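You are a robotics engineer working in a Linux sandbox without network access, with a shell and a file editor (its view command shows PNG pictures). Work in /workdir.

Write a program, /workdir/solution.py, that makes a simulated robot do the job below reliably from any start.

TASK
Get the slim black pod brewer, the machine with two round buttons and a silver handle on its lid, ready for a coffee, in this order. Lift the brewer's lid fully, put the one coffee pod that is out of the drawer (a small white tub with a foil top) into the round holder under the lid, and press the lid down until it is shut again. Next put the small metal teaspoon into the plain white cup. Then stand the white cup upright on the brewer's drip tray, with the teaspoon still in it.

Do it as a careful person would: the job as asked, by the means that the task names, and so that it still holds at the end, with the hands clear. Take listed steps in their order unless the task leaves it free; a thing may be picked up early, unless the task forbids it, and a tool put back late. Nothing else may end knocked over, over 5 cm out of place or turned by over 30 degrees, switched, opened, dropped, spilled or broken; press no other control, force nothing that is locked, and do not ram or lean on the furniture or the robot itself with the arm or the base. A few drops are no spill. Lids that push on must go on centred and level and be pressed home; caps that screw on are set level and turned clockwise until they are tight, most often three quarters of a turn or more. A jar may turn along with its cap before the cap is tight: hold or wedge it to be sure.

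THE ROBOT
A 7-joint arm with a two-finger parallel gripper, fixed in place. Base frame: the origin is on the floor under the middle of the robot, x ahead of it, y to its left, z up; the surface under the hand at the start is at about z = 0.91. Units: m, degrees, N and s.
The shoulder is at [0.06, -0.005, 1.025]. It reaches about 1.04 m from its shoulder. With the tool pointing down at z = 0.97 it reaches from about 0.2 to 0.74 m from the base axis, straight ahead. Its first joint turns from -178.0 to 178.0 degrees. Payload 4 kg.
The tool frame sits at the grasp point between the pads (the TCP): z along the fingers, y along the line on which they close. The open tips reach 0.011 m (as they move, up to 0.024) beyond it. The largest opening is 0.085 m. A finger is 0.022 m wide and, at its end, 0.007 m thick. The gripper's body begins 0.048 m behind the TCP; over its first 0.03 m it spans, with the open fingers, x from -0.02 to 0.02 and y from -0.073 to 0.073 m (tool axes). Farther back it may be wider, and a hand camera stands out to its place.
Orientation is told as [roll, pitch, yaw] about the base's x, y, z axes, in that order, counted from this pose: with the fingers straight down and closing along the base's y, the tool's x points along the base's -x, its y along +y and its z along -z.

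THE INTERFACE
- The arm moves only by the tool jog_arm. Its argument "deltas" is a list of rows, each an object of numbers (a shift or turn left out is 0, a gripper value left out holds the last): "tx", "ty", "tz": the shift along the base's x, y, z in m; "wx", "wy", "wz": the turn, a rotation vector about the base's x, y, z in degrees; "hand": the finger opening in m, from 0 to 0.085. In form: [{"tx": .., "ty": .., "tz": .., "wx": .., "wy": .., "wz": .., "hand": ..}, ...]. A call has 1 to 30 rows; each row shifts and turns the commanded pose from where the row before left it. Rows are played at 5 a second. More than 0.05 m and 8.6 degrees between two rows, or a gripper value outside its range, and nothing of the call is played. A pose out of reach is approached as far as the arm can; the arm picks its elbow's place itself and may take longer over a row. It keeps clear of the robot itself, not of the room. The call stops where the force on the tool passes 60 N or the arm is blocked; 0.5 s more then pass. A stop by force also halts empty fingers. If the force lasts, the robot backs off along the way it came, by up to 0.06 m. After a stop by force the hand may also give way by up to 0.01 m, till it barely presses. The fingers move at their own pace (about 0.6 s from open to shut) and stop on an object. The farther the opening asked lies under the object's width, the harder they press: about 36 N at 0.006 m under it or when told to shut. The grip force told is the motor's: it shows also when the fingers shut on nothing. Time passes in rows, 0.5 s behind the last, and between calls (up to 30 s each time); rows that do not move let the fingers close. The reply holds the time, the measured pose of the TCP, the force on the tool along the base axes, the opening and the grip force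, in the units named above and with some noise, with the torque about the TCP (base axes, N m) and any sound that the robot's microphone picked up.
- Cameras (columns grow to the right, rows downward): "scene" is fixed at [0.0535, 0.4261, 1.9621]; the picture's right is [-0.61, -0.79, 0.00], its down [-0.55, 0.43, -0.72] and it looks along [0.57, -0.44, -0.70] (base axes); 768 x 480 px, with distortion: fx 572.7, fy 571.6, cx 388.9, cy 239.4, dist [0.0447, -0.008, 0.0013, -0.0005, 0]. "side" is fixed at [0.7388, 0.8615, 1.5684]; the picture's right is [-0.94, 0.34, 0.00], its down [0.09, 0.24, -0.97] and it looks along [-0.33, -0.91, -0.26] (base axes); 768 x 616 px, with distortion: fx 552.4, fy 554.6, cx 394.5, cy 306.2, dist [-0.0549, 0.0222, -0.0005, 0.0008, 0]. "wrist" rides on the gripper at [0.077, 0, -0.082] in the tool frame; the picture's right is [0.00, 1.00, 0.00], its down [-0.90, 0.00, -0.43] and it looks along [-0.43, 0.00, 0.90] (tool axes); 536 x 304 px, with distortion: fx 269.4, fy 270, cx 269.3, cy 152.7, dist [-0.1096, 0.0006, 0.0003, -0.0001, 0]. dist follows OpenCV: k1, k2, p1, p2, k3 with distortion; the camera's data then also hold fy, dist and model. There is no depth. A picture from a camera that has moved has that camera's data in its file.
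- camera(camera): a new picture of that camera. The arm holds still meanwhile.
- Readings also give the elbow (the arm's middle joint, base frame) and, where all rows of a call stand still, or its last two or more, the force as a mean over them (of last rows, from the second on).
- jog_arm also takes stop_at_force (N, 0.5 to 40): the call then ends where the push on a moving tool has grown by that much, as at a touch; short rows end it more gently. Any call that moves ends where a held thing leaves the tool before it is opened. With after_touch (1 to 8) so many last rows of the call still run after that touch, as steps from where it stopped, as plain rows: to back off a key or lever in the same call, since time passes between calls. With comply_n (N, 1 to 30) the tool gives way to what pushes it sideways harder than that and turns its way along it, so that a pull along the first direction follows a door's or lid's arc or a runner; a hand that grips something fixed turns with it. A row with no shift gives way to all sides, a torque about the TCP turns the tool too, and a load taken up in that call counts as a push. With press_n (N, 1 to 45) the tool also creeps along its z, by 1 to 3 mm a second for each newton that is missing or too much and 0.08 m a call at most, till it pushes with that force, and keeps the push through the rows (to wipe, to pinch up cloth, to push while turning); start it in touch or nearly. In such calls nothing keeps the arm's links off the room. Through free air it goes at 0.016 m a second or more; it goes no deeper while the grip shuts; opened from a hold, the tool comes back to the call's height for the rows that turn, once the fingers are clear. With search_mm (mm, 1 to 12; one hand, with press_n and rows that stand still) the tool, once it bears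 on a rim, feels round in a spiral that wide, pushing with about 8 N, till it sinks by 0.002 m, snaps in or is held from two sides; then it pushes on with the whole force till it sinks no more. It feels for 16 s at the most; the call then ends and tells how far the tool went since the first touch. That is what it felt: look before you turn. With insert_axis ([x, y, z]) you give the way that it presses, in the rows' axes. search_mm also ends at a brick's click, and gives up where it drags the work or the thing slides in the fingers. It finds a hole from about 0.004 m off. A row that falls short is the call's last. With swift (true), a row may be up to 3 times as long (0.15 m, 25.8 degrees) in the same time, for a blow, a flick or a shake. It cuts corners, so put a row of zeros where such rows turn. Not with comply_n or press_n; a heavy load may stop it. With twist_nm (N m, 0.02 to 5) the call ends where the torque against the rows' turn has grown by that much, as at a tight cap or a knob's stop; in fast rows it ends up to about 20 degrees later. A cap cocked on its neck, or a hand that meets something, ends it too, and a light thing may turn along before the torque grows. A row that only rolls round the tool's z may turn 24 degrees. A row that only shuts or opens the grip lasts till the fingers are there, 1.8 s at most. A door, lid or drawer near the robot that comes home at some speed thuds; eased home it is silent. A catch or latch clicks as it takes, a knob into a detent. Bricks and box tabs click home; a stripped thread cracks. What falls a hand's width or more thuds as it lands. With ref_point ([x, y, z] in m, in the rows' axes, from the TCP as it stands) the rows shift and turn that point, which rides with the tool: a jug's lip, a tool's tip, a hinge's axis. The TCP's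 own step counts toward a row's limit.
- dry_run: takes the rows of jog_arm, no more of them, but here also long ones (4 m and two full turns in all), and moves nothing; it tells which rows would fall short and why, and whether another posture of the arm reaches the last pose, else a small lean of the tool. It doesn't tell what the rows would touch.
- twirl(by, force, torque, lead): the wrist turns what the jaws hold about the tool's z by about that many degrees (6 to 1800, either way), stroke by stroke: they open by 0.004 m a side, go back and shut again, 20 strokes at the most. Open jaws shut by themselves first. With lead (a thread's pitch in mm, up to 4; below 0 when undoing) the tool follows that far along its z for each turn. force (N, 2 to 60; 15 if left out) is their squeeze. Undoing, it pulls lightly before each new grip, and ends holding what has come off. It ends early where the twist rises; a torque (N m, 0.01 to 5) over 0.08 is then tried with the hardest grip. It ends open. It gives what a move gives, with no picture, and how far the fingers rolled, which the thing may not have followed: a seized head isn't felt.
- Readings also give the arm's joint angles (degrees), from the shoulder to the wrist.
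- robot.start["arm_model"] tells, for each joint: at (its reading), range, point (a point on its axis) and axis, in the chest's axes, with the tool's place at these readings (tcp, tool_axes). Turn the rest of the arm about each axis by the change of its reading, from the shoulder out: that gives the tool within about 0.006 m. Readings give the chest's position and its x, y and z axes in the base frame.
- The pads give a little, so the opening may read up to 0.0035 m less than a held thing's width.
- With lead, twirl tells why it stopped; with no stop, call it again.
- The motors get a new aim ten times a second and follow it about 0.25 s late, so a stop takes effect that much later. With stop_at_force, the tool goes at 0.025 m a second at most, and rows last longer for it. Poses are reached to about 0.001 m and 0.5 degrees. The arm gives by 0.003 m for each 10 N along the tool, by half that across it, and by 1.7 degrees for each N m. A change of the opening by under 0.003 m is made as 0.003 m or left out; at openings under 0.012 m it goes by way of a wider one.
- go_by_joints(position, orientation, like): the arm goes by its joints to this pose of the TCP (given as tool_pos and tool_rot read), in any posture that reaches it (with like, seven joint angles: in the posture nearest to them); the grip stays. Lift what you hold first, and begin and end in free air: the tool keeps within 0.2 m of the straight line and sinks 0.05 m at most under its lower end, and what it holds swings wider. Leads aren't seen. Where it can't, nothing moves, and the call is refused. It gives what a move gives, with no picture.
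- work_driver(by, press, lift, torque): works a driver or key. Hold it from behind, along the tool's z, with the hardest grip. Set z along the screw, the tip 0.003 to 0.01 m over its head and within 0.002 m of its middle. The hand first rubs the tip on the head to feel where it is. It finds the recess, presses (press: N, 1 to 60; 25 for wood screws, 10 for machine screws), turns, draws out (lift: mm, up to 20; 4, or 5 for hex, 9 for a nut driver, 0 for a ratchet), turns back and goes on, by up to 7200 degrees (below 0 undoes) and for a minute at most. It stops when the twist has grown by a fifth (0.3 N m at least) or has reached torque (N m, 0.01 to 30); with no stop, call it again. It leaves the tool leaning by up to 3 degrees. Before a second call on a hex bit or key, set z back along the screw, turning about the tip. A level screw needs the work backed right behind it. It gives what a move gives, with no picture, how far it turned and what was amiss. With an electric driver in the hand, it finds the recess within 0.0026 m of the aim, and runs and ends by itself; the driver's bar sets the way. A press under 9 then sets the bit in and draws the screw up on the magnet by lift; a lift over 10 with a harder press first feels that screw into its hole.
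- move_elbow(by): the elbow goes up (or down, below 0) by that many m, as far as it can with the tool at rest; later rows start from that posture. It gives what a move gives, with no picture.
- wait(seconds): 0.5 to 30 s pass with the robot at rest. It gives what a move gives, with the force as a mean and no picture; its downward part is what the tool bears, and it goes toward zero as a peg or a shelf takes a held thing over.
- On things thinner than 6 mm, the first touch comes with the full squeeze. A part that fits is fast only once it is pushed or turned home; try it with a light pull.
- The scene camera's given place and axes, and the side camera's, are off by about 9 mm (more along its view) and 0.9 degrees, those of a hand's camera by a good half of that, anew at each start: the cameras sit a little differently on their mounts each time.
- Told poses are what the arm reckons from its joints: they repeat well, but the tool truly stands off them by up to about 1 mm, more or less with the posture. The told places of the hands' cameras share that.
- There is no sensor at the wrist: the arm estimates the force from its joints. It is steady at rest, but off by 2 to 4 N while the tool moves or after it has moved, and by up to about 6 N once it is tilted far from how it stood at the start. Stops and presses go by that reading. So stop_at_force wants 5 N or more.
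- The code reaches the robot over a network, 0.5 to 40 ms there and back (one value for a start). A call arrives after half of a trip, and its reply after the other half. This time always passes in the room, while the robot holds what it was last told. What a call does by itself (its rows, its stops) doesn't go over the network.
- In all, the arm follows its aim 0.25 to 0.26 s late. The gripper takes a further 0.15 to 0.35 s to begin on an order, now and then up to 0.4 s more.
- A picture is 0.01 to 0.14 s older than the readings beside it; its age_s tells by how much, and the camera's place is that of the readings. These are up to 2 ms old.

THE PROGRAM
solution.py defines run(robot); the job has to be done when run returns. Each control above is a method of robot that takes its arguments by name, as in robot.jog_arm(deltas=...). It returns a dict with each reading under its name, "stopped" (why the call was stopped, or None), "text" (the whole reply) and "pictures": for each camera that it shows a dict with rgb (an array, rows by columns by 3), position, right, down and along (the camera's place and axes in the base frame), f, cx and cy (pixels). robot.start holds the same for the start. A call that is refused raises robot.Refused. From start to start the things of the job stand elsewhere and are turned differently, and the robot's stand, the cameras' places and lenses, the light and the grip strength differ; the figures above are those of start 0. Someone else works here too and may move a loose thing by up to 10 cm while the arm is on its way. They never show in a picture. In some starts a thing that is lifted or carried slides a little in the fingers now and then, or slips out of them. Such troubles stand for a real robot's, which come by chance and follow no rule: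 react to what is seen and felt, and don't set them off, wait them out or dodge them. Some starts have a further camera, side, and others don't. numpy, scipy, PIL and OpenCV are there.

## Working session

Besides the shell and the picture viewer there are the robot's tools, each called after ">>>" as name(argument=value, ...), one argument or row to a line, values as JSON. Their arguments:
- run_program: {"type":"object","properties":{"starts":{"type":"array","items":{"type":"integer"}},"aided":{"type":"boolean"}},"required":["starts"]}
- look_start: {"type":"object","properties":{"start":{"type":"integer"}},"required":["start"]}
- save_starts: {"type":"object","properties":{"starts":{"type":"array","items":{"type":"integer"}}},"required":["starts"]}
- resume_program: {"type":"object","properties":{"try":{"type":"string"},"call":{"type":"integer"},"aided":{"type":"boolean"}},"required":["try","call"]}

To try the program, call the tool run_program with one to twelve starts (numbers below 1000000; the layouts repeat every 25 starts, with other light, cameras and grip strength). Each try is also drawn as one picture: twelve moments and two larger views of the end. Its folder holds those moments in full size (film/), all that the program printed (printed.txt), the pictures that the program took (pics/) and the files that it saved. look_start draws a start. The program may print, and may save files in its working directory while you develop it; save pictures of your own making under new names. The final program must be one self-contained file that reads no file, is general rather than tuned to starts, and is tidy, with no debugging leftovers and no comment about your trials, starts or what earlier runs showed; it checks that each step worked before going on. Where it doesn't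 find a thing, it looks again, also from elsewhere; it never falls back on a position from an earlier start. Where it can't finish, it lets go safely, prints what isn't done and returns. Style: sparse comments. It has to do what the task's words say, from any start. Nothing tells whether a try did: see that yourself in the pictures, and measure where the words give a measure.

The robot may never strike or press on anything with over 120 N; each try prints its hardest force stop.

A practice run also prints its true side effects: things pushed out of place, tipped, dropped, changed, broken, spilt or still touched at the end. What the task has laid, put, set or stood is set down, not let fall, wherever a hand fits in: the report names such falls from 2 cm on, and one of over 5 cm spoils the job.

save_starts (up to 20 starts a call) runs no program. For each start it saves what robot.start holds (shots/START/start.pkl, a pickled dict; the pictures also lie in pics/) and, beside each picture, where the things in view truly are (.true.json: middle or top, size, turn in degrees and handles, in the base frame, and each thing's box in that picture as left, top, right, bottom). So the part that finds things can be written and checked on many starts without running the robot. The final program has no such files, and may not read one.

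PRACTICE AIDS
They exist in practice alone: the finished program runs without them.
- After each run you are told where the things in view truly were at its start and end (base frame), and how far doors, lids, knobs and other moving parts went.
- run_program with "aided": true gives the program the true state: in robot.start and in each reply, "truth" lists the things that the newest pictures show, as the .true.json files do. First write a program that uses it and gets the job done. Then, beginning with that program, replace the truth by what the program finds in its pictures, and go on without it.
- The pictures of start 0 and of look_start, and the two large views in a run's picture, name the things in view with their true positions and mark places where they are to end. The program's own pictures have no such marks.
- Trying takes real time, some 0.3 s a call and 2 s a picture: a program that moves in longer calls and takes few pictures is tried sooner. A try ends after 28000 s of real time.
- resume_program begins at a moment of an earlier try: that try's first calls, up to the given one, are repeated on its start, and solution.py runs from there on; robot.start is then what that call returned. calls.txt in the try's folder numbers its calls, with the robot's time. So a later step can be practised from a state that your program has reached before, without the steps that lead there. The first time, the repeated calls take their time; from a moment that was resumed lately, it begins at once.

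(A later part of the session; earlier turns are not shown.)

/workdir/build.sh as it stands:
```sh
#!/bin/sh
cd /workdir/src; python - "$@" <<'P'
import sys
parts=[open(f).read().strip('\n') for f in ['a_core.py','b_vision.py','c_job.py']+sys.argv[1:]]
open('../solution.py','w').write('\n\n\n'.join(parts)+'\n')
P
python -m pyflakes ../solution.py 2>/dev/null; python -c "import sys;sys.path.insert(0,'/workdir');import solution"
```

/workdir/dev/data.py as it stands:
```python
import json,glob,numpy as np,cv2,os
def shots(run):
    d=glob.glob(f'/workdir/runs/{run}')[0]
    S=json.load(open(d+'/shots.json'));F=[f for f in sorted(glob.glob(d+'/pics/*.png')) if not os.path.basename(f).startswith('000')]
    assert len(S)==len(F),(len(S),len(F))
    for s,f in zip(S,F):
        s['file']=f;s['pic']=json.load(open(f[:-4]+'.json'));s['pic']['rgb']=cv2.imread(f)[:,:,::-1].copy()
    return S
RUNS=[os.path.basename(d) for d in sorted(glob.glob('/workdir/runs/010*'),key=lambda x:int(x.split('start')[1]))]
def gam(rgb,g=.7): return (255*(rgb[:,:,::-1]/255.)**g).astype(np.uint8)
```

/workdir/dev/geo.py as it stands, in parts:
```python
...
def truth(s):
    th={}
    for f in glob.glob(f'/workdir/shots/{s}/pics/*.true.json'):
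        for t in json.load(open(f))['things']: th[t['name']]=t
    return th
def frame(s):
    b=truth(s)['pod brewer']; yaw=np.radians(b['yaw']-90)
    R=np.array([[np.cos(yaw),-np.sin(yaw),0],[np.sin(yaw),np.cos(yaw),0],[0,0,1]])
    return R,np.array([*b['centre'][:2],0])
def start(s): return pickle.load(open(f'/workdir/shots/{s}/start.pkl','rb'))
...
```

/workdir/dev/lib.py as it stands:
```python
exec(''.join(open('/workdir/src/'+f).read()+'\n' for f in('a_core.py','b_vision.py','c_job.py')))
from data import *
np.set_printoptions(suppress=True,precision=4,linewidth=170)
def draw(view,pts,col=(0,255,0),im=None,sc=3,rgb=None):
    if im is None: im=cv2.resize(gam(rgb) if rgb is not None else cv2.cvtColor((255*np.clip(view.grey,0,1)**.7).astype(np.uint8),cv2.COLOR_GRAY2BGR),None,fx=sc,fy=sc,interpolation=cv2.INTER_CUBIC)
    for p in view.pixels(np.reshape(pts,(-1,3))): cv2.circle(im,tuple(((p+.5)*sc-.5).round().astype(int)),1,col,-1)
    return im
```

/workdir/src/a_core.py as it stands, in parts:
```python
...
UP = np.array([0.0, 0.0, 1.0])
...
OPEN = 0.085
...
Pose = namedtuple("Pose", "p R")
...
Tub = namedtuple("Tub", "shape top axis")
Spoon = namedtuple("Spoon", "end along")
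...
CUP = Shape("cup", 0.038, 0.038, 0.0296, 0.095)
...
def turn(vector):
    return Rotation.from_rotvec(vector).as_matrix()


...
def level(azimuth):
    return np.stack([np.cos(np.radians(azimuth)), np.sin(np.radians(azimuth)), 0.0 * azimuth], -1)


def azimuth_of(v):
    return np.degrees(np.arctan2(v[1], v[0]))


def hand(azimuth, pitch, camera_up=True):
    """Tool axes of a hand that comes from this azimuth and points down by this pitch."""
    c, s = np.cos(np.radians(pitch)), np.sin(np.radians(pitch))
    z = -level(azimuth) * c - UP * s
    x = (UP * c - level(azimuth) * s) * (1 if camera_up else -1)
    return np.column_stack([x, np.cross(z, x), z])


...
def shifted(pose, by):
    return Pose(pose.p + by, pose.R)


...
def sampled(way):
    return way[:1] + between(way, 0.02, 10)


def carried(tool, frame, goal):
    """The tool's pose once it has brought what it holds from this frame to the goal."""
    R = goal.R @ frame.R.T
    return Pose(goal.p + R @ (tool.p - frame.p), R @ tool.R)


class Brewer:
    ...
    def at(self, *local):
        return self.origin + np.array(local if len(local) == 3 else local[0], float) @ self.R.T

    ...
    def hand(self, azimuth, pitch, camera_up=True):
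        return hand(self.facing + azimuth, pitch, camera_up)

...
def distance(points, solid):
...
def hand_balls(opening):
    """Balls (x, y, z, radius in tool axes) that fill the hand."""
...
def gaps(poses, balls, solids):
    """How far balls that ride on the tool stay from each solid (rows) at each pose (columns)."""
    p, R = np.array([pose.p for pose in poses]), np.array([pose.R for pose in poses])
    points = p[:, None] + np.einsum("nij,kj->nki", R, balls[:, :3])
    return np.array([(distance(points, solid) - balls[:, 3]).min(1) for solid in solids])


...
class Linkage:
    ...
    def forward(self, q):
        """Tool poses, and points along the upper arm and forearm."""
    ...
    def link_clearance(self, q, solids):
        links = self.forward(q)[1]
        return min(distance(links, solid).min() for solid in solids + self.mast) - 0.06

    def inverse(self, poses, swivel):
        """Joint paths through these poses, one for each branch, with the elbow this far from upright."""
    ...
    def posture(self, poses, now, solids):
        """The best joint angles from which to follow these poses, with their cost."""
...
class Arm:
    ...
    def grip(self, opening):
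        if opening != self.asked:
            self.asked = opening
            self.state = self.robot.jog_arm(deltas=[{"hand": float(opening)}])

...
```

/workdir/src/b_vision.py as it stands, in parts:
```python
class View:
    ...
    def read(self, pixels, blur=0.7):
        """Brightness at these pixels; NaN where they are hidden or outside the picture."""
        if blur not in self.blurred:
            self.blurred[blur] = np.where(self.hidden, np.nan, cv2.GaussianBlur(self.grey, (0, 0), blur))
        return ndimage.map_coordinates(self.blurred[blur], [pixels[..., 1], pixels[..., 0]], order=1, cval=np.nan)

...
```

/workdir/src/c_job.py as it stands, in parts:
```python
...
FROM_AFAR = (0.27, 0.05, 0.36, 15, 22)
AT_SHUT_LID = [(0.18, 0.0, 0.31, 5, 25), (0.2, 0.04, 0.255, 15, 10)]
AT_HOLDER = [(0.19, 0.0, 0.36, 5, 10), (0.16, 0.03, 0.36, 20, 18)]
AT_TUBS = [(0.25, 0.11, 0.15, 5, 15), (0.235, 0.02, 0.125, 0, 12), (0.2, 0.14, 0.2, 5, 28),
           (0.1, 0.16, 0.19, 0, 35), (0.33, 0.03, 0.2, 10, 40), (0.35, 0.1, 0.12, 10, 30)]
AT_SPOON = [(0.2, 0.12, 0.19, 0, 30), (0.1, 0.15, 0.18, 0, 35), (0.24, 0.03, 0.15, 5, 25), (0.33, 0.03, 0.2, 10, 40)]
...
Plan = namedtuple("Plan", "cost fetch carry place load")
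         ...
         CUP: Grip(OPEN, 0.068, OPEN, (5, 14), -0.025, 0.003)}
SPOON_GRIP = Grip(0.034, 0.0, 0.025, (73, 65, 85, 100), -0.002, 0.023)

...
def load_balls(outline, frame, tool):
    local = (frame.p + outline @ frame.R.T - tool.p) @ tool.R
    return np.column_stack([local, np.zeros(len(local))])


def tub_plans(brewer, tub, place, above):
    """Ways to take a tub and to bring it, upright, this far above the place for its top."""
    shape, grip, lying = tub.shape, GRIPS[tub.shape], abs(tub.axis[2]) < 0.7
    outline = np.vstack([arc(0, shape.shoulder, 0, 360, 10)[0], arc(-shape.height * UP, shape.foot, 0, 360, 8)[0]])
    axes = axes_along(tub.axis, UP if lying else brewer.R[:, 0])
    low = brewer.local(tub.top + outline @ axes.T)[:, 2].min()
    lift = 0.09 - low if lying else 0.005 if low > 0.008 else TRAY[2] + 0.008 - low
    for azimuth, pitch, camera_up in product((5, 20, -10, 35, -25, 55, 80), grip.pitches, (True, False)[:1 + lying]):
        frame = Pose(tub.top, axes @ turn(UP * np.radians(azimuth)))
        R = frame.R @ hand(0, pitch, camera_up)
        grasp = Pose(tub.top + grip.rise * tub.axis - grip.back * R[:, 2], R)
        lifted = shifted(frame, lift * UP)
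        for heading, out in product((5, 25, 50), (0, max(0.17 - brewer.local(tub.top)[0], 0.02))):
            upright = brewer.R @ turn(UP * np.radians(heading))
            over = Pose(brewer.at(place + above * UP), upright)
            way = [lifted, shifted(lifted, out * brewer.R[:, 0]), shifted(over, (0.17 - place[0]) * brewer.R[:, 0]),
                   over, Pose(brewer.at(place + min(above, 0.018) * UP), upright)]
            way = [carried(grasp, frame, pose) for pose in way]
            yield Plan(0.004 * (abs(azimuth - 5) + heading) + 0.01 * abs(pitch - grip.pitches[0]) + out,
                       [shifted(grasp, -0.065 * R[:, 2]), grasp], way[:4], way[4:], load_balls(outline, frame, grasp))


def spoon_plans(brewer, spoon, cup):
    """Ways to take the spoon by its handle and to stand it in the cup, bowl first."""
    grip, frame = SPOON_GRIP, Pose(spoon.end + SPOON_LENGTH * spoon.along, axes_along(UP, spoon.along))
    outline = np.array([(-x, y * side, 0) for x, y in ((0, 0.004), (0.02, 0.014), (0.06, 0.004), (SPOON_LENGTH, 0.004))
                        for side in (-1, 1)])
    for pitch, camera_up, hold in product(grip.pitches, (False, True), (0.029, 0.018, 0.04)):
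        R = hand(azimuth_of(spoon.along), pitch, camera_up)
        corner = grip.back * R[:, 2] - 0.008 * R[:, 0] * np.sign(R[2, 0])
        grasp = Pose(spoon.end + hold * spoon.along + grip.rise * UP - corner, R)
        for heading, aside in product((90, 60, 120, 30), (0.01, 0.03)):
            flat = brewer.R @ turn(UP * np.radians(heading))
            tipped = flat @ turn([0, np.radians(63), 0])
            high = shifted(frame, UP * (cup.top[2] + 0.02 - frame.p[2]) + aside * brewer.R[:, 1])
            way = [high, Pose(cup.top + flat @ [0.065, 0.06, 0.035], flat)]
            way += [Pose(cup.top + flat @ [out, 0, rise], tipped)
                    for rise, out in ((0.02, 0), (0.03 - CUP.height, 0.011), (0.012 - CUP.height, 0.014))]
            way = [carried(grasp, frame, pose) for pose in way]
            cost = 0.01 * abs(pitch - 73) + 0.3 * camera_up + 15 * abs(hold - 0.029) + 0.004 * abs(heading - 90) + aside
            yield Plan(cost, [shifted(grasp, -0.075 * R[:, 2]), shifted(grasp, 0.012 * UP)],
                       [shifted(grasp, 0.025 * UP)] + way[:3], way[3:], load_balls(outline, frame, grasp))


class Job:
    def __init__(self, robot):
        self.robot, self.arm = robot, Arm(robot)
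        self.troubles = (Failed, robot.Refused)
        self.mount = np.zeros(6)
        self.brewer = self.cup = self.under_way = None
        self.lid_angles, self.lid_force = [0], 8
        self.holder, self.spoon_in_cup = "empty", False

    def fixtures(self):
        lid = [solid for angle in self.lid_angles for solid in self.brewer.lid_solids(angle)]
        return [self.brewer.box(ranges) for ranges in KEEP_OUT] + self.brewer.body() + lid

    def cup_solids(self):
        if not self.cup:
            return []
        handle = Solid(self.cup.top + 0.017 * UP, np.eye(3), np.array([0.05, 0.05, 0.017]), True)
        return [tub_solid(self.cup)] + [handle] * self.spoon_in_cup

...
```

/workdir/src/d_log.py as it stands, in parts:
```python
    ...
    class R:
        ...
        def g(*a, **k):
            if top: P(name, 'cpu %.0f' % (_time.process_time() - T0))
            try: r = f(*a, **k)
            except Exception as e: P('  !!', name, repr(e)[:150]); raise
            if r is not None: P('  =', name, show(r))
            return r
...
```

```bash
cd /workdir/dev; cat > p2.py <<'E'
from lib import *
from geo import start,truth
class Rb:
    class Refused(Exception):pass
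for n in range(3):
    r=Rb();r.start=start(n);t=truth(n)['pod brewer'];j=Job(r);B=j.brewer=Brewer([*t['centre'][:2],1.005],t['yaw']-90)
    j.cup=Tub(CUP,B.at(.145,.135,.095),UP);sol=j.fixtures()+j.cup_solids();L=j.arm.linkage
    for p in sorted(spoon_plans(B,Spoon(B.at(.015,.0675,.002),B.R[:,1]),j.cup),key=first)[:6]:
        z=p.fetch[1].R[:,2]@B.R;z2=p.place[-1].R[:,2]@B.R;T=hand_balls(.006)
        print(n,'cost %.2f az %.0f p %.0f -> az %.0f p %.0f'%(p.cost,azimuth_of(-z),np.degrees(np.arcsin(-z[2])),azimuth_of(-z2),np.degrees(np.arcsin(-z2[2]))),*[{i:round(x*1000) for i,x in enumerate(g.min(1)) if x<.008} for g in(gaps(sampled(p.fetch),hand_balls(.034),sol),gaps(sampled(p.carry),T,sol),gaps(sampled(p.carry),p.load,sol),gaps(p.place,T,sol))],[round(L.posture(sampled((p.fetch+p.carry+p.place)[:k]),j.arm.joints,sol)[0],1) for k in range(2,9)])
    p=sorted(spoon_plans(B,Spoon(B.at(.015,.0675,.002),B.R[:,1]),j.cup),key=first)[0]
    for sw in(-15,0,15,30):
        q=min(L.inverse(sampled(p.fetch+p.carry+p.place),sw),key=lambda q:abs(q[0,[0,2,4]]).sum());print('   ',sw,q[0].round(),q[-1].round(),round(L.link_clearance(q,sol),3))
E
python p2.py | sed 's/np.float64//g'
```

```text
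0 cost 0.01 az 90 p 73 -> az 90 p 10 {12: 5} {12: 5, 13: 6, 15: 7, 18: 0} {} {} [(0.2), (0.2), (0.2), (0.2), (0.5), (1.0), (1.1)]
0 cost 0.03 az 90 p 73 -> az 90 p 10 {12: 5} {12: 5, 15: 7, 18: 0} {} {} [(0.2), (0.2), (0.2), (0.2), (0.5), (1.0), (1.1)]
0 cost 0.09 az 90 p 65 -> az 90 p 2 {} {} {} {21: 2} [(0.3), (0.3), (0.3), (0.3), (0.9), inf, inf]
0 cost 0.11 az 90 p 65 -> az 90 p 2 {} {} {} {21: 2} [(0.3), (0.3), (0.3), (0.3), (0.9), inf, inf]
0 cost 0.13 az 90 p 73 -> az 60 p 10 {12: 5} {12: 5, 13: 6} {} {} [(0.2), (0.2), (0.2), (0.6), (2.7), inf, inf]
0 cost 0.13 az 90 p 73 -> az 120 p 10 {12: 5} {12: 5, 13: 6, 15: -10, 16: 0, 18: -10} {} {} [(0.2), (0.2), (0.2), (0.2), (0.2), (0.2), (0.2)]
    -15 [ -20.   23.  -32.   73.    2.   73. -143.] [ -69.   14.  -62.  140. -113.   53.  -25.] 0.028
    0 [  -0.   21.    0.   73.  -12.   74. -133.] [ 344.    8.    0.  140. -109.   67.  -31.] -0.0
    15 [  20.   23.   32.   73.  -26.   78. -123.] [  36.   14.   62.  140. -108.   81.  -36.] -0.016
    30 [  33.   28.   56.   73.  -38.   83. -114.] [  46.   25.   82.  140. -107.   95.  -40.] 0.019
1 cost 0.01 az 90 p 73 -> az 90 p 10 {12: 5} {12: 5, 13: 6, 15: 7, 18: 0} {} {} [(0.3), (0.3), (0.3), (0.3), (1.1), (1.6), inf]
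1 cost 0.03 az 90 p 73 -> az 90 p 10 {12: 5} {12: 5, 15: 7, 18: 0} {} {} [(0.3), (0.3), (0.3), (0.3), (1.1), (1.6), inf]
1 cost 0.09 az 90 p 65 -> az 90 p 2 {} {} {} {21: 2} [(0.4), (0.4), (0.4), (0.4), (1.5), inf, inf]
1 cost 0.11 az 90 p 65 -> az 90 p 2 {} {} {} {21: 2} [(0.4), (0.4), (0.4), (0.4), (1.5), inf, inf]
1 cost 0.13 az 90 p 73 -> az 60 p 10 {12: 5} {12: 5, 13: 6} {} {} [(0.3), (0.3), (0.3), (0.7), (3.2), inf, inf]
1 cost 0.13 az 90 p 73 -> az 120 p 10 {12: 5} {12: 5, 13: 6, 15: -10, 16: 0, 18: -10} {} {} [(0.3), (0.3), (0.3), (0.3), (0.5), (0.5), (0.5)]
    -15 [ -45.   15.  -46.   86.   -1.   72. -133.] [-107.   12.  -74.  144.  -88.   65.  -33.] 0.007
    0 [ -11.   12.   -0.   86.  -15.   73. -121.] [317.   4.  -0. 144. -87.  80. -32.] -0.027
    15 [  24.   15.   46.   86.  -27.   78. -110.] [ 21.  12.  74. 144. -85.  95. -31.] -0.02
    30 [  38.   23.   71.   86.  -38.   84. -100.] [ 27.  23.  89. 144. -83. 110. -29.] 0.02
2 cost 0.01 az 90 p 73 -> az 90 p 10 {12: 5} {12: 5, 13: 6, 15: 7, 18: 0} {} {} [(0.9), (0.9), (0.9), (0.9), (0.9), (0.9), (0.9)]
2 cost 0.03 az 90 p 73 -> az 90 p 10 {12: 5} {12: 5, 15: 7, 18: 0} {} {} [(0.9), (0.9), (0.9), (0.9), (0.9), (0.9), (0.9)]
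2 cost 0.09 az 90 p 65 -> az 90 p 2 {} {} {} {21: 2} [(0.9), (0.9), (0.9), (0.9), (0.9), inf, inf]
2 cost 0.11 az 90 p 65 -> az 90 p 2 {} {} {} {21: 2} [(0.9), (0.9), (0.9), (0.9), (0.9), inf, inf]
2 cost 0.13 az 90 p 73 -> az 60 p 10 {12: 5} {12: 5, 13: 6} {} {} [(0.9), (0.9), (0.9), (0.9), (1.5), (2.0), inf]
2 cost 0.13 az 90 p 73 -> az 120 p 10 {12: 5} {12: 5, 13: 6, 15: -10, 16: 0, 18: -10} {} {} [(0.9), (0.9), (0.9), (0.9), (1.0), (1.0), (1.0)]
    -15 [  12.   29.  -26.   63.   -2.   81. -123.] [-29.  22. -38. 123. -80.  68. -41.] 0.028
    0 [  25.   27.    0.   63.  -15.   83. -114.] [ -0.  19.  -0. 123. -84.  82. -39.] 0.028
    15 [  39.   29.   26.   63.  -28.   86. -106.] [ 29.  22.  38. 123. -87.  97. -38.] 0.028
    30 [ 49.  33.  48.  63. -41.  91. -99.] [ 45.  31.  62. 123. -91. 111. -37.] 0.028
```

```bash
cd /workdir; cat > dev/ed.py <<'E'
def edit(p,*pairs):
    p='/workdir/src/'+p;s=open(p).read()
    for a,b in pairs:
        if isinstance(a,tuple): i=s.index(a[0]);a=s[i:s.index(a[1],i)]
        assert a in s,a
        s=s.replace(a,b)
    open(p,'w').write(s)
E
cd dev; python - <<'E'
from ed import edit
edit('c_job.py',(("        for heading, aside in product","class Job"),'''        high = shifted(grasp, UP * (cup.top[2] + 0.025 - frame.p[2]) + 0.015 * brewer.R[:, 1])
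        for heading, beside in product((110, 125, 90, 60, 30), ((-0.05, -0.015, 0.06), (-0.04, 0.02, 0.07))):
            tipped = brewer.R @ turn(UP * np.radians(heading)) @ turn([0, np.radians(63), 0])
            way = [carried(grasp, frame, Pose(cup.top + rise * UP + out * level(brewer.facing + heading), tipped))
                   for rise, out in ((0.02, 0), (0.03 - CUP.height, 0.011), (0.012 - CUP.height, 0.014))]
            cost = 0.01 * abs(pitch - 73) + 0.3 * camera_up + 15 * abs(hold - 0.029) + 0.003 * abs(heading - 110)
            yield Plan(cost + 5 * beside[1], [shifted(grasp, -0.075 * R[:, 2]), shifted(grasp, 0.012 * UP)],
                       [shifted(grasp, 0.025 * UP), high, Pose(cup.top + brewer.R @ beside, R), way[0]], way[1:],
                       load_balls(outline, frame, grasp))


'''))
E
python p2.py | sed 's/np.float64//g' | grep -v "^   "; python p1.py | grep spoon
```

```text
0 cost -0.07 az 90 p 73 -> az 110 p 10 {12: 5} {12: 5, 13: 7} {} {} [(0.2), (0.2), (0.2), (0.2), (0.2), inf, inf]
0 cost -0.03 az 90 p 73 -> az 125 p 10 {12: 5} {12: 5, 13: 7} {} {} [(0.2), (0.2), (0.2), (0.2), (0.2), (0.2), (0.2)]
0 cost -0.01 az 90 p 73 -> az 90 p 10 {12: 5} {12: 5, 13: 7} {} {} [(0.2), (0.2), (0.2), (0.2), (0.5), (1.0), (1.1)]
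0 cost 0.01 az 90 p 65 -> az 110 p 2 {} {} {} {21: 2} [(0.3), (0.3), (0.3), (0.3), (0.3), inf, inf]
0 cost 0.04 az 90 p 85 -> az 110 p 22 {12: -8, 13: -19, 15: 4} {12: -8, 13: -19, 15: 2, 18: -4, 19: 5} {} {} [(0.2), (0.2), (0.3), (0.3), (0.3), (0.3), (0.3)]
0 cost 0.05 az 90 p 65 -> az 125 p 2 {} {} {} {21: 2} [(0.3), (0.3), (0.3), (0.3), (0.3), (0.3), (0.3)]
1 cost -0.07 az 90 p 73 -> az 110 p 10 {12: 5} {12: 5, 13: 7} {} {} [(0.3), (0.3), (0.3), (0.3), (0.6), inf, inf]
1 cost -0.03 az 90 p 73 -> az 125 p 10 {12: 5} {12: 5, 13: 7} {} {} [(0.3), (0.3), (0.3), (0.3), (0.6), (0.6), (0.6)]
1 cost -0.01 az 90 p 73 -> az 90 p 10 {12: 5} {12: 5, 13: 7} {} {} [(0.3), (0.3), (0.3), (0.3), (1.1), (1.5), inf]
1 cost 0.01 az 90 p 65 -> az 110 p 2 {} {} {} {21: 2} [(0.4), (0.4), (0.4), (0.8), (0.8), inf, inf]
1 cost 0.04 az 90 p 85 -> az 110 p 22 {12: -8, 13: -19, 15: 4} {12: -8, 13: -19, 15: 2, 18: -4, 19: 5} {} {} [(0.2), (0.2), (0.2), (0.2), (0.5), (0.5), (0.5)]
1 cost 0.05 az 90 p 65 -> az 125 p 2 {} {} {} {21: 2} [(0.4), (0.4), (0.4), (0.8), (0.8), (0.8), (0.8)]
2 cost -0.07 az 90 p 73 -> az 110 p 10 {12: 5} {12: 5, 13: 7} {} {} [(0.9), (0.9), (0.9), (0.9), (1.0), inf, inf]
2 cost -0.03 az 90 p 73 -> az 125 p 10 {12: 5} {12: 5, 13: 7} {} {} [(0.9), (0.9), (0.9), (0.9), (1.1), (1.1), (1.1)]
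2 cost -0.01 az 90 p 73 -> az 90 p 10 {12: 5} {12: 5, 13: 7} {} {} [(0.9), (0.9), (0.9), (0.9), (0.9), (0.9), (0.9)]
2 cost 0.01 az 90 p 65 -> az 110 p 2 {} {} {} {21: 2} [(0.9), (0.9), (0.9), (0.9), (1.0), inf, inf]
2 cost 0.04 az 90 p 85 -> az 110 p 22 {12: -8, 13: -19, 15: 4} {12: -8, 13: -19, 15: 2, 18: -4, 19: 5} {} {} [(1.0), (1.0), (1.2), (1.2), (1.2), (1.2), (1.2)]
2 cost 0.05 az 90 p 65 -> az 125 p 2 {} {} {} {21: 2} [(0.9), (0.9), (0.9), (0.9), (1.1), (1.2), (1.6)]
0 spoon cost 0.22 az 90 p 65 -> az 125 p 2 {0: 13, 11: 14, 12: 12, 13: 14, 21: 15} 0.6s
1 spoon cost 0.22 az 90 p 65 -> az 125 p 2 {0: 13, 11: 14, 12: 12, 13: 14, 21: 15} 0.8s
2 spoon cost 0.22 az 90 p 65 -> az 125 p 2 {0: 13, 11: 14, 12: 12, 13: 14, 21: 15} 0.8s
```

```bash
cd /workdir/dev; python - <<'E'
from ed import edit
edit('c_job.py',("(73, 65, 85, 100)","(71, 80, 90, 100)"),("abs(pitch - 73)","abs(pitch - grip.pitches[0])"))
E
cat > p3.py <<'E'
from lib import *
from geo import start,truth
class Rb:
    class Refused(Exception):pass
for n in range(3):
    r=Rb();r.start=start(n);t=truth(n)['pod brewer'];j=Job(r);B=j.brewer=Brewer([*t['centre'][:2],1.005],t['yaw']-90)
    j.cup=Tub(CUP,B.at(.145,.135,.095),UP);sol=j.fixtures()+j.cup_solids();L=j.arm.linkage
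    for p in sorted(spoon_plans(B,Spoon(B.at(.015,.0675,.002),B.R[:,1]),j.cup),key=first)[:2]:
      for sw in(-15,0,15):
        q=min(L.inverse(sampled(p.fetch+p.carry+p.place),sw),key=lambda q:abs(q[0,[0,2,4]]).sum());lk=L.forward(q)[1]
        print(n,round(p.cost,2),sw,q[0].round(),q[-1].round(),'min q6',abs(q[:,5]).min().round(),{i:round(1000*distance(lk,s).min()-60) for i,s in enumerate(sol+L.mast) if distance(lk,s).min()<.1})
E
python p3.py; python p1.py | grep spoon
```

```text
0 -0.07 -15 [ -23.   22.  -33.   76.   -0.   71. -142.] [-51.  23. -37. 125. -84.  67. -37.] min q6 57.0 {4: 11}
0 -0.07 0 [  -2.   19.   -0.   76.  -14.   72. -131.] [-23.  20.   0. 125. -87.  82. -36.] min q6 63.0 {4: 11}
0 -0.07 15 [  20.   22.   33.   76.  -28.   76. -120.] [  6.  23.  37. 125. -90.  97. -35.] min q6 67.0 {4: 11, 23: 31}
0 -0.03 -15 [ -23.   22.  -33.   76.   -0.   71. -142.] [-43.  30. -30. 112. -70.  78. -45.] min q6 61.0 {4: 35}
0 -0.03 0 [  -2.   19.   -0.   76.  -14.   72. -131.] [-22.  27.   0. 112. -76.  92. -40.] min q6 63.0 {}
0 -0.03 15 [  20.   22.   33.   76.  -28.   76. -120.] [ -0.  30.  30. 112. -81. 105. -38.] min q6 67.0 {}
1 -0.07 -15 [ -49.   15.  -49.   88.   -3.   70. -131.] [-73.  21. -41. 129. -70.  78. -37.] min q6 59.0 {4: 11}
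1 -0.07 0 [ -12.   11.   -0.   88.  -17.   72. -119.] [ 319.   17. -360.  129.  -73.   92.  -32.] min q6 62.0 {4: 11, 23: 5}
1 -0.07 15 [  25.   15.   49.   88.  -29.   77. -108.] [ -8.  21.  41. 129. -74. 106. -28.] min q6 67.0 {4: 11, 23: 2}
1 -0.03 -15 [ -49.   15.  -49.   88.   -3.   70. -131.] [-60.  27. -32. 117. -60.  87. -42.] min q6 59.0 {}
1 -0.03 0 [ -12.   11.   -0.   88.  -17.   72. -119.] [324.  24. 360. 117. -65.  99. -35.] min q6 62.0 {23: 25}
1 -0.03 15 [  25.   15.   49.   88.  -29.   77. -108.] [-12.  27.  32. 117. -68. 113. -29.] min q6 67.0 {23: 14}
2 -0.07 -15 [   9.   28.  -26.   65.   -4.   79. -121.] [-17.  32. -27. 106. -65.  84. -47.] min q6 70.0 {4: 11}
2 -0.07 0 [  24.   27.    0.   65.  -18.   81. -112.] [  2.  30.  -0. 106. -71.  97. -42.] min q6 71.0 {4: 11}
2 -0.07 15 [  38.   28.   26.   65.  -30.   85. -104.] [ 21.  32.  27. 106. -77. 109. -38.] min q6 76.0 {4: 11}
2 -0.03 -15 [   9.   28.  -26.   65.   -4.   79. -121.] [ -9.  39. -23.  91. -57.  96. -52.] min q6 70.0 {}
2 -0.03 0 [  24.   27.    0.   65.  -18.   81. -112.] [  6.  37.   0.  91. -65. 107. -46.] min q6 71.0 {}
2 -0.03 15 [  38.   28.   26.   65.  -30.   85. -104.] [ 20.  39.  23.  91. -72. 118. -41.] min q6 76.0 {}
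0 spoon cost -0.03 az 90 p 71 -> az 125 p 8 {0: 13, 11: 14, 12: 9, 13: 11} 0.4s
1 spoon cost -0.03 az 90 p 71 -> az 125 p 8 {0: 13, 11: 14, 12: 9, 13: 11} 0.5s
2 spoon cost -0.03 az 90 p 71 -> az 125 p 8 {0: 13, 11: 14, 12: 9, 13: 11} 0.5s
```

```bash
cd /workdir; ./build.sh d_log.py
```

```text
(no output)
```

>>> run_program(
  starts=[1,2],
  aided=true,
)

```text
start 1: the program ran to its end; ended at 3 s after 7 calls; force stops 0; side effects: none; picture: runs/011_start1/film.png
truly, at the start (base frame, m): brewer lid middle [0.571, 0.1, 1.272], turned to 0.0 degrees (shut 0.0, open 80.0); dark roast pod middle [0.544, 0.127, 1.043], turned 135.0 degrees; teaspoon middle [0.502, -0.021, 1.007], turned 135.0 degrees; coffee cup middle [0.41, 0.071, 1.053], turned 135.0 degrees; brewer's drip tray top [0.56, 0.112, 1.022], turned 135.0 degrees; pod brewer middle [0.608, 0.064, 1.131], turned -135.0 degrees; dishwasher tablet middle [0.397, -0.225, 0.922], turned 135.0 degrees; pod stand middle [0.536, 0.048, 0.962], turned -135.0 degrees; dishwasher tablet middle [0.44, -0.267, 0.922], turned 135.0 degrees; tablet tray middle [0.403, -0.262, 0.922], turned 135.0 degrees; brewer tank middle [0.663, 0.008, 1.25], turned -135.0 degrees; dishwasher tablet middle [0.366, -0.256, 0.922], turned 135.0 degrees; dishwasher tablet middle [0.409, -0.298, 0.922], turned 135.0 degrees; large cup button middle [0.543, 0.098, 1.286], slid to -0.0 (shut 0.0, open 0.002); pod drawer middle [0.493, 0.09, 0.939], slid to 0.0 (shut 0.0, open 0.25); coffee pod box middle [0.727, -0.122, 1.332], turned -135.0 degrees
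truly, at the end (base frame, m): brewer lid middle [0.571, 0.1, 1.272], turned to 0.0 degrees (shut 0.0, open 80.0); dark roast pod middle [0.544, 0.127, 1.043], turned 135.0 degrees; teaspoon middle [0.502, -0.021, 1.007], turned 135.0 degrees; coffee cup middle [0.41, 0.071, 1.053], turned 135.0 degrees; brewer's drip tray top [0.56, 0.112, 1.022], turned 135.0 degrees; large cup button middle [0.543, 0.098, 1.286], slid to -0.0 (shut 0.0, open 0.002); small cup button middle [0.574, 0.129, 1.286], slid to -0.0 (shut 0.0, open 0.002); pod brewer middle [0.608, 0.064, 1.131], turned -135.0 degrees; pod stand middle [0.536, 0.048, 0.962], turned -135.0 degrees; dishwasher tablet middle [0.397, -0.225, 0.922], turned 135.0 degrees; brewer tank middle [0.663, 0.008, 1.25], turned -135.0 degrees; pod drawer middle [0.493, 0.09, 0.939], slid to 0.0 (shut 0.0, open 0.25); dishwasher tablet middle [0.366, -0.256, 0.922], turned 135.0 degrees; tablet tray middle [0.403, -0.262, 0.922], turned 135.0 degrees; dishwasher tablet middle [0.44, -0.267, 0.922], turned 135.0 degrees; dishwasher tablet middle [0.409, -0.298, 0.922], turned 135.0 degrees
truly, parts that move: brewer lid turns from 0 (shut) to 80 (open) degrees: 0 at the start, 0 to 0 on the way, 0 at the end; large cup button slides from 0 (shut) to 2 (open) mm: -0 at the start, -0 to -0 on the way, -0 at the end; pod drawer slides from 0 (shut) to 250 (open) mm: 0 at the start, 0 to 0 on the way, 0 at the end; small cup button slides from 0 (shut) to 2 (open) mm: -0 at the start, -0 to -0 on the way, -0 at the end
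find brewer: it is out of reach
find brewer: it is out of reach
find brewer: it is out of reach
find brewer: it is out of reach
find brewer: it is out of reach
find brewer: it is out of reach
Not done: find the brewer, lift the lid, put the pod into the holder, shut the lid, put the teaspoon into the cup, stand the cup on the drip tray

start 2: the program ran to its end; ended at 3 s after 7 calls; force stops 0; side effects: none; picture: runs/011_start2/film.png
truly, at the start (base frame, m): brewer lid middle [0.483, 0.425, 1.272], turned to 0.0 degrees (shut 0.0, open 80.0); dark roast pod middle [0.445, 0.425, 1.043], turned -180.0 degrees; teaspoon middle [0.52, 0.29, 1.007], turned -180.0 degrees; coffee cup middle [0.39, 0.29, 1.053], turned 180.0 degrees; brewer's drip tray top [0.467, 0.425, 1.022], turned 180.0 degrees; dishwasher tablet middle [0.59, 0.072, 0.922], turned -180.0 degrees; dishwasher tablet middle [0.59, 0.028, 0.922], turned -180.0 degrees; tablet tray middle [0.62, 0.05, 0.922], turned -180.0 degrees; dishwasher tablet middle [0.65, 0.072, 0.922], turned -180.0 degrees; dishwasher tablet middle [0.65, 0.028, 0.922], turned -180.0 degrees; blue tumbler middle [0.629, -0.15, 0.992], turned 180.0 degrees; pod stand middle [0.495, 0.363, 0.962], turned -90.0 degrees; pod drawer middle [0.435, 0.362, 0.939], slid to 0.0 (shut 0.0, open 0.25); pod brewer middle [0.535, 0.425, 1.131], turned -90.0 degrees; large cup button middle [0.465, 0.403, 1.286], slid to -0.0 (shut 0.0, open 0.002); brewer tank middle [0.613, 0.425, 1.25], turned -90.0 degrees
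truly, at the end (base frame, m): brewer lid middle [0.483, 0.425, 1.272], turned to 0.0 degrees (shut 0.0, open 80.0); dark roast pod middle [0.445, 0.425, 1.043], turned -180.0 degrees; brewer top [0.47, 0.425, 1.207], turned -90.0 degrees; teaspoon middle [0.52, 0.29, 1.007], turned -180.0 degrees; coffee cup middle [0.39, 0.29, 1.053], turned 180.0 degrees; brewer's drip tray top [0.467, 0.425, 1.022], turned 180.0 degrees; dishwasher tablet middle [0.59, 0.028, 0.922], turned -180.0 degrees; dishwasher tablet middle [0.59, 0.072, 0.922], turned -180.0 degrees; tablet tray middle [0.62, 0.05, 0.922], turned -180.0 degrees; large cup button middle [0.465, 0.403, 1.286], slid to -0.0 (shut 0.0, open 0.002); blue tumbler middle [0.629, -0.15, 0.992], turned 180.0 degrees; dishwasher tablet middle [0.65, 0.028, 0.922], turned -180.0 degrees; dishwasher tablet middle [0.65, 0.072, 0.922], turned -180.0 degrees; pod stand middle [0.495, 0.363, 0.962], turned -90.0 degrees; small cup button middle [0.465, 0.447, 1.286], slid to -0.0 (shut 0.0, open 0.002); pod drawer middle [0.435, 0.362, 0.939], slid to 0.0 (shut 0.0, open 0.25)
truly, parts that move: brewer lid turns from 0 (shut) to 80 (open) degrees: 0 at the start, 0 to 0 on the way, 0 at the end; pod drawer slides from 0 (shut) to 250 (open) mm: 0 at the start, 0 to 0 on the way, 0 at the end; large cup button slides from 0 (shut) to 2 (open) mm: -0 at the start, -0 to -0 on the way, -0 at the end; small cup button slides from 0 (shut) to 2 (open) mm: -0 at the start, -0 to -0 on the way, -0 at the end
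find brewer: it is out of reach
find brewer: it is out of reach
find brewer: it is out of reach
find brewer: it is out of reach
find brewer: it is out of reach
find brewer: it is out of reach
Not done: find the brewer, lift the lid, put the pod into the holder, shut the lid, put the teaspoon into the cup, stand the cup on the drip tray
```

```bash
cd /workdir/dev; cat > p4.py <<'E'
from lib import *
from geo import start,truth
import sys
class Rb:
    class Refused(Exception):pass
J=[]
for n in range(3):
    r=Rb();r.start=start(n);t=truth(n)['pod brewer'];j=Job(r);B=j.brewer=Brewer([*t['centre'][:2],1.005],t['yaw']-90);j.cup=Tub(CUP,B.at(.145,.135,.095),UP);J.append(j)
def tab(pl):
    o=[]
    for j in J:
        B=j.brewer;sol=j.fixtures()+j.cup_solids();P=Pose(B.at(*pl[:3]),B.hand(*pl[3:]));c,q=j.arm.linkage.posture([P],j.arm.joints,sol)
        o.append('inf'.ljust(45) if q is None else ('%.1f %s'%(c,q.round().astype(int))).ljust(45))
    print(str(pl).ljust(30),*o,round(gaps([P],hand_balls(OPEN),sol).min(),3))
if __name__=='__main__':
  for pl in [FROM_AFAR,(.25,.04,.34,15,15),(.25,.0,.33,0,15),(.25,.05,.33,25,15),(.24,.04,.33,15,22),(.23,.03,.33,15,20)]+AT_SHUT_LID+AT_HOLDER+AT_TUBS+AT_SPOON: tab(pl)
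E
python p4.py
```

```text
(0.27, 0.05, 0.36, 15, 22)     0.9 [ 72  21   0  58  70 105 -83]             inf                                           inf                                           0.151
(0.25, 0.04, 0.34, 15, 15)     0.7 [ 70  20   0  69  75 100 -92]             inf                                           2.0 [  24   18 -102   94   92  110  -96]      0.121
(0.25, 0.0, 0.33, 0, 15)       1.1 [ 83  45  56  40  39  98 -75]             0.9 [ 99  29  52  66  53  98 -88]             1.7 [ 75  19 -37  76  85 109 -97]             0.112
(0.25, 0.05, 0.33, 25, 15)     1.0 [ 38  15 -46  82  85 102 -96]             1.6 [  -5    9  -96   96   82  110 -101]      inf                                           0.114
(0.24, 0.04, 0.33, 15, 22)     0.6 [ 68  19   0  65  69  99 -88]             1.6 [ 26  11 -60  82  77 114 -97]             1.8 [  20   18 -102   89   86  107  -92]      0.109
(0.23, 0.03, 0.33, 15, 20)     0.6 [ 66  20   0  66  70  97 -89]             1.5 [ 27  12 -57  83  79 112 -98]             1.7 [ 22  18 -99  90  88 105 -92]             0.097
(0.18, 0.0, 0.31, 5, 25)       0.6 [ 68  31  23  49  54  95 -80]             0.7 [ 61  15   0  72  65 101 -92]             1.1 [ 56  15 -44  76  75  94 -89]             0.046
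(0.2, 0.04, 0.255, 15, 10)     0.5 [  65   20    0   90   79   91 -110]      1.4 [  24   14  -58  105   83  109 -118]      1.3 [  24   11  -80  112   91   89 -114]      0.053
(0.19, 0.0, 0.36, 5, 10)       0.6 [ 72  32  23  53  68  95 -84]             0.9 [ 65  16   0  75  79 105 -94]             1.2 [ 59  15 -45  82  90  98 -94]             0.093
(0.16, 0.03, 0.36, 20, 18)     0.5 [ 58  14   0  71  71  85 -83]             0.6 [ 62   0   0  87  72  88 -87]             1.3 [ -16    9 -111   90   79   76  -82]      0.08
(0.25, 0.11, 0.15, 5, 15)      0.6 [  93   28   30   97   57   89 -122]      1.5 [  47   20  -42  113   62  115 -143]      1.5 [  54   14  -59  123   76  101 -136]      0.074
(0.235, 0.02, 0.125, 0, 12)    0.5 [  78   42   22   78   59   92 -118]      0.6 [  88   32   27   98   57   90 -127]      1.5 [  77   28  -31  107   81  102 -136]      0.071
(0.2, 0.14, 0.2, 5, 28)        0.5 [  64   12    0   94   59   95 -111]      0.7 [  71    0    0  108   57   99 -116]      1.4 [ -23   11 -124  113   70   90 -108]      0.094
(0.1, 0.16, 0.19, 0, 35)       0.5 [  47    9    0   93   55   84 -101]      0.6 [  47   -5    0  108   55   84 -102]      1.1 [ 65  -2   0 105  57  62 -87]             0.05
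(0.33, 0.03, 0.2, 10, 40)      0.6 [ 84  29  25  61  38  97 -93]             1.3 [  49   18  -39   80   55  111 -115]      1.8 [  46   21  -82   90   66  109 -111]      0.136
(0.35, 0.1, 0.12, 10, 30)      0.6 [  80   26    0   87   52   98 -123]      1.3 [  58   20  -40  102   52  111 -140]      2.1 [  51   23  -86  116   64  112 -139]      0.15
(0.2, 0.12, 0.19, 0, 30)       0.5 [  62   17    0   87   57   97 -111]      1.4 [   8   11  -70  102   60  110 -124]      1.3 [   9   10  -91  107   68   92 -111]      0.086
(0.1, 0.15, 0.18, 0, 35)       0.5 [  47   11    0   93   56   83 -102]      0.6 [  47   -3    0  108   56   83 -104]      1.1 [ 66   0   0 106  58  62 -90]             0.042
(0.24, 0.03, 0.15, 5, 25)      0.5 [  65   30    0   79   61   95 -114]      0.5 [  70   19    0   97   59   95 -122]      1.2 [  61   17  -46  105   74   93 -121]      0.079
(0.33, 0.03, 0.2, 10, 40)      0.6 [ 84  29  25  61  38  97 -93]             1.3 [  49   18  -39   80   55  111 -115]      1.8 [  46   21  -82   90   66  109 -111]      0.136
```

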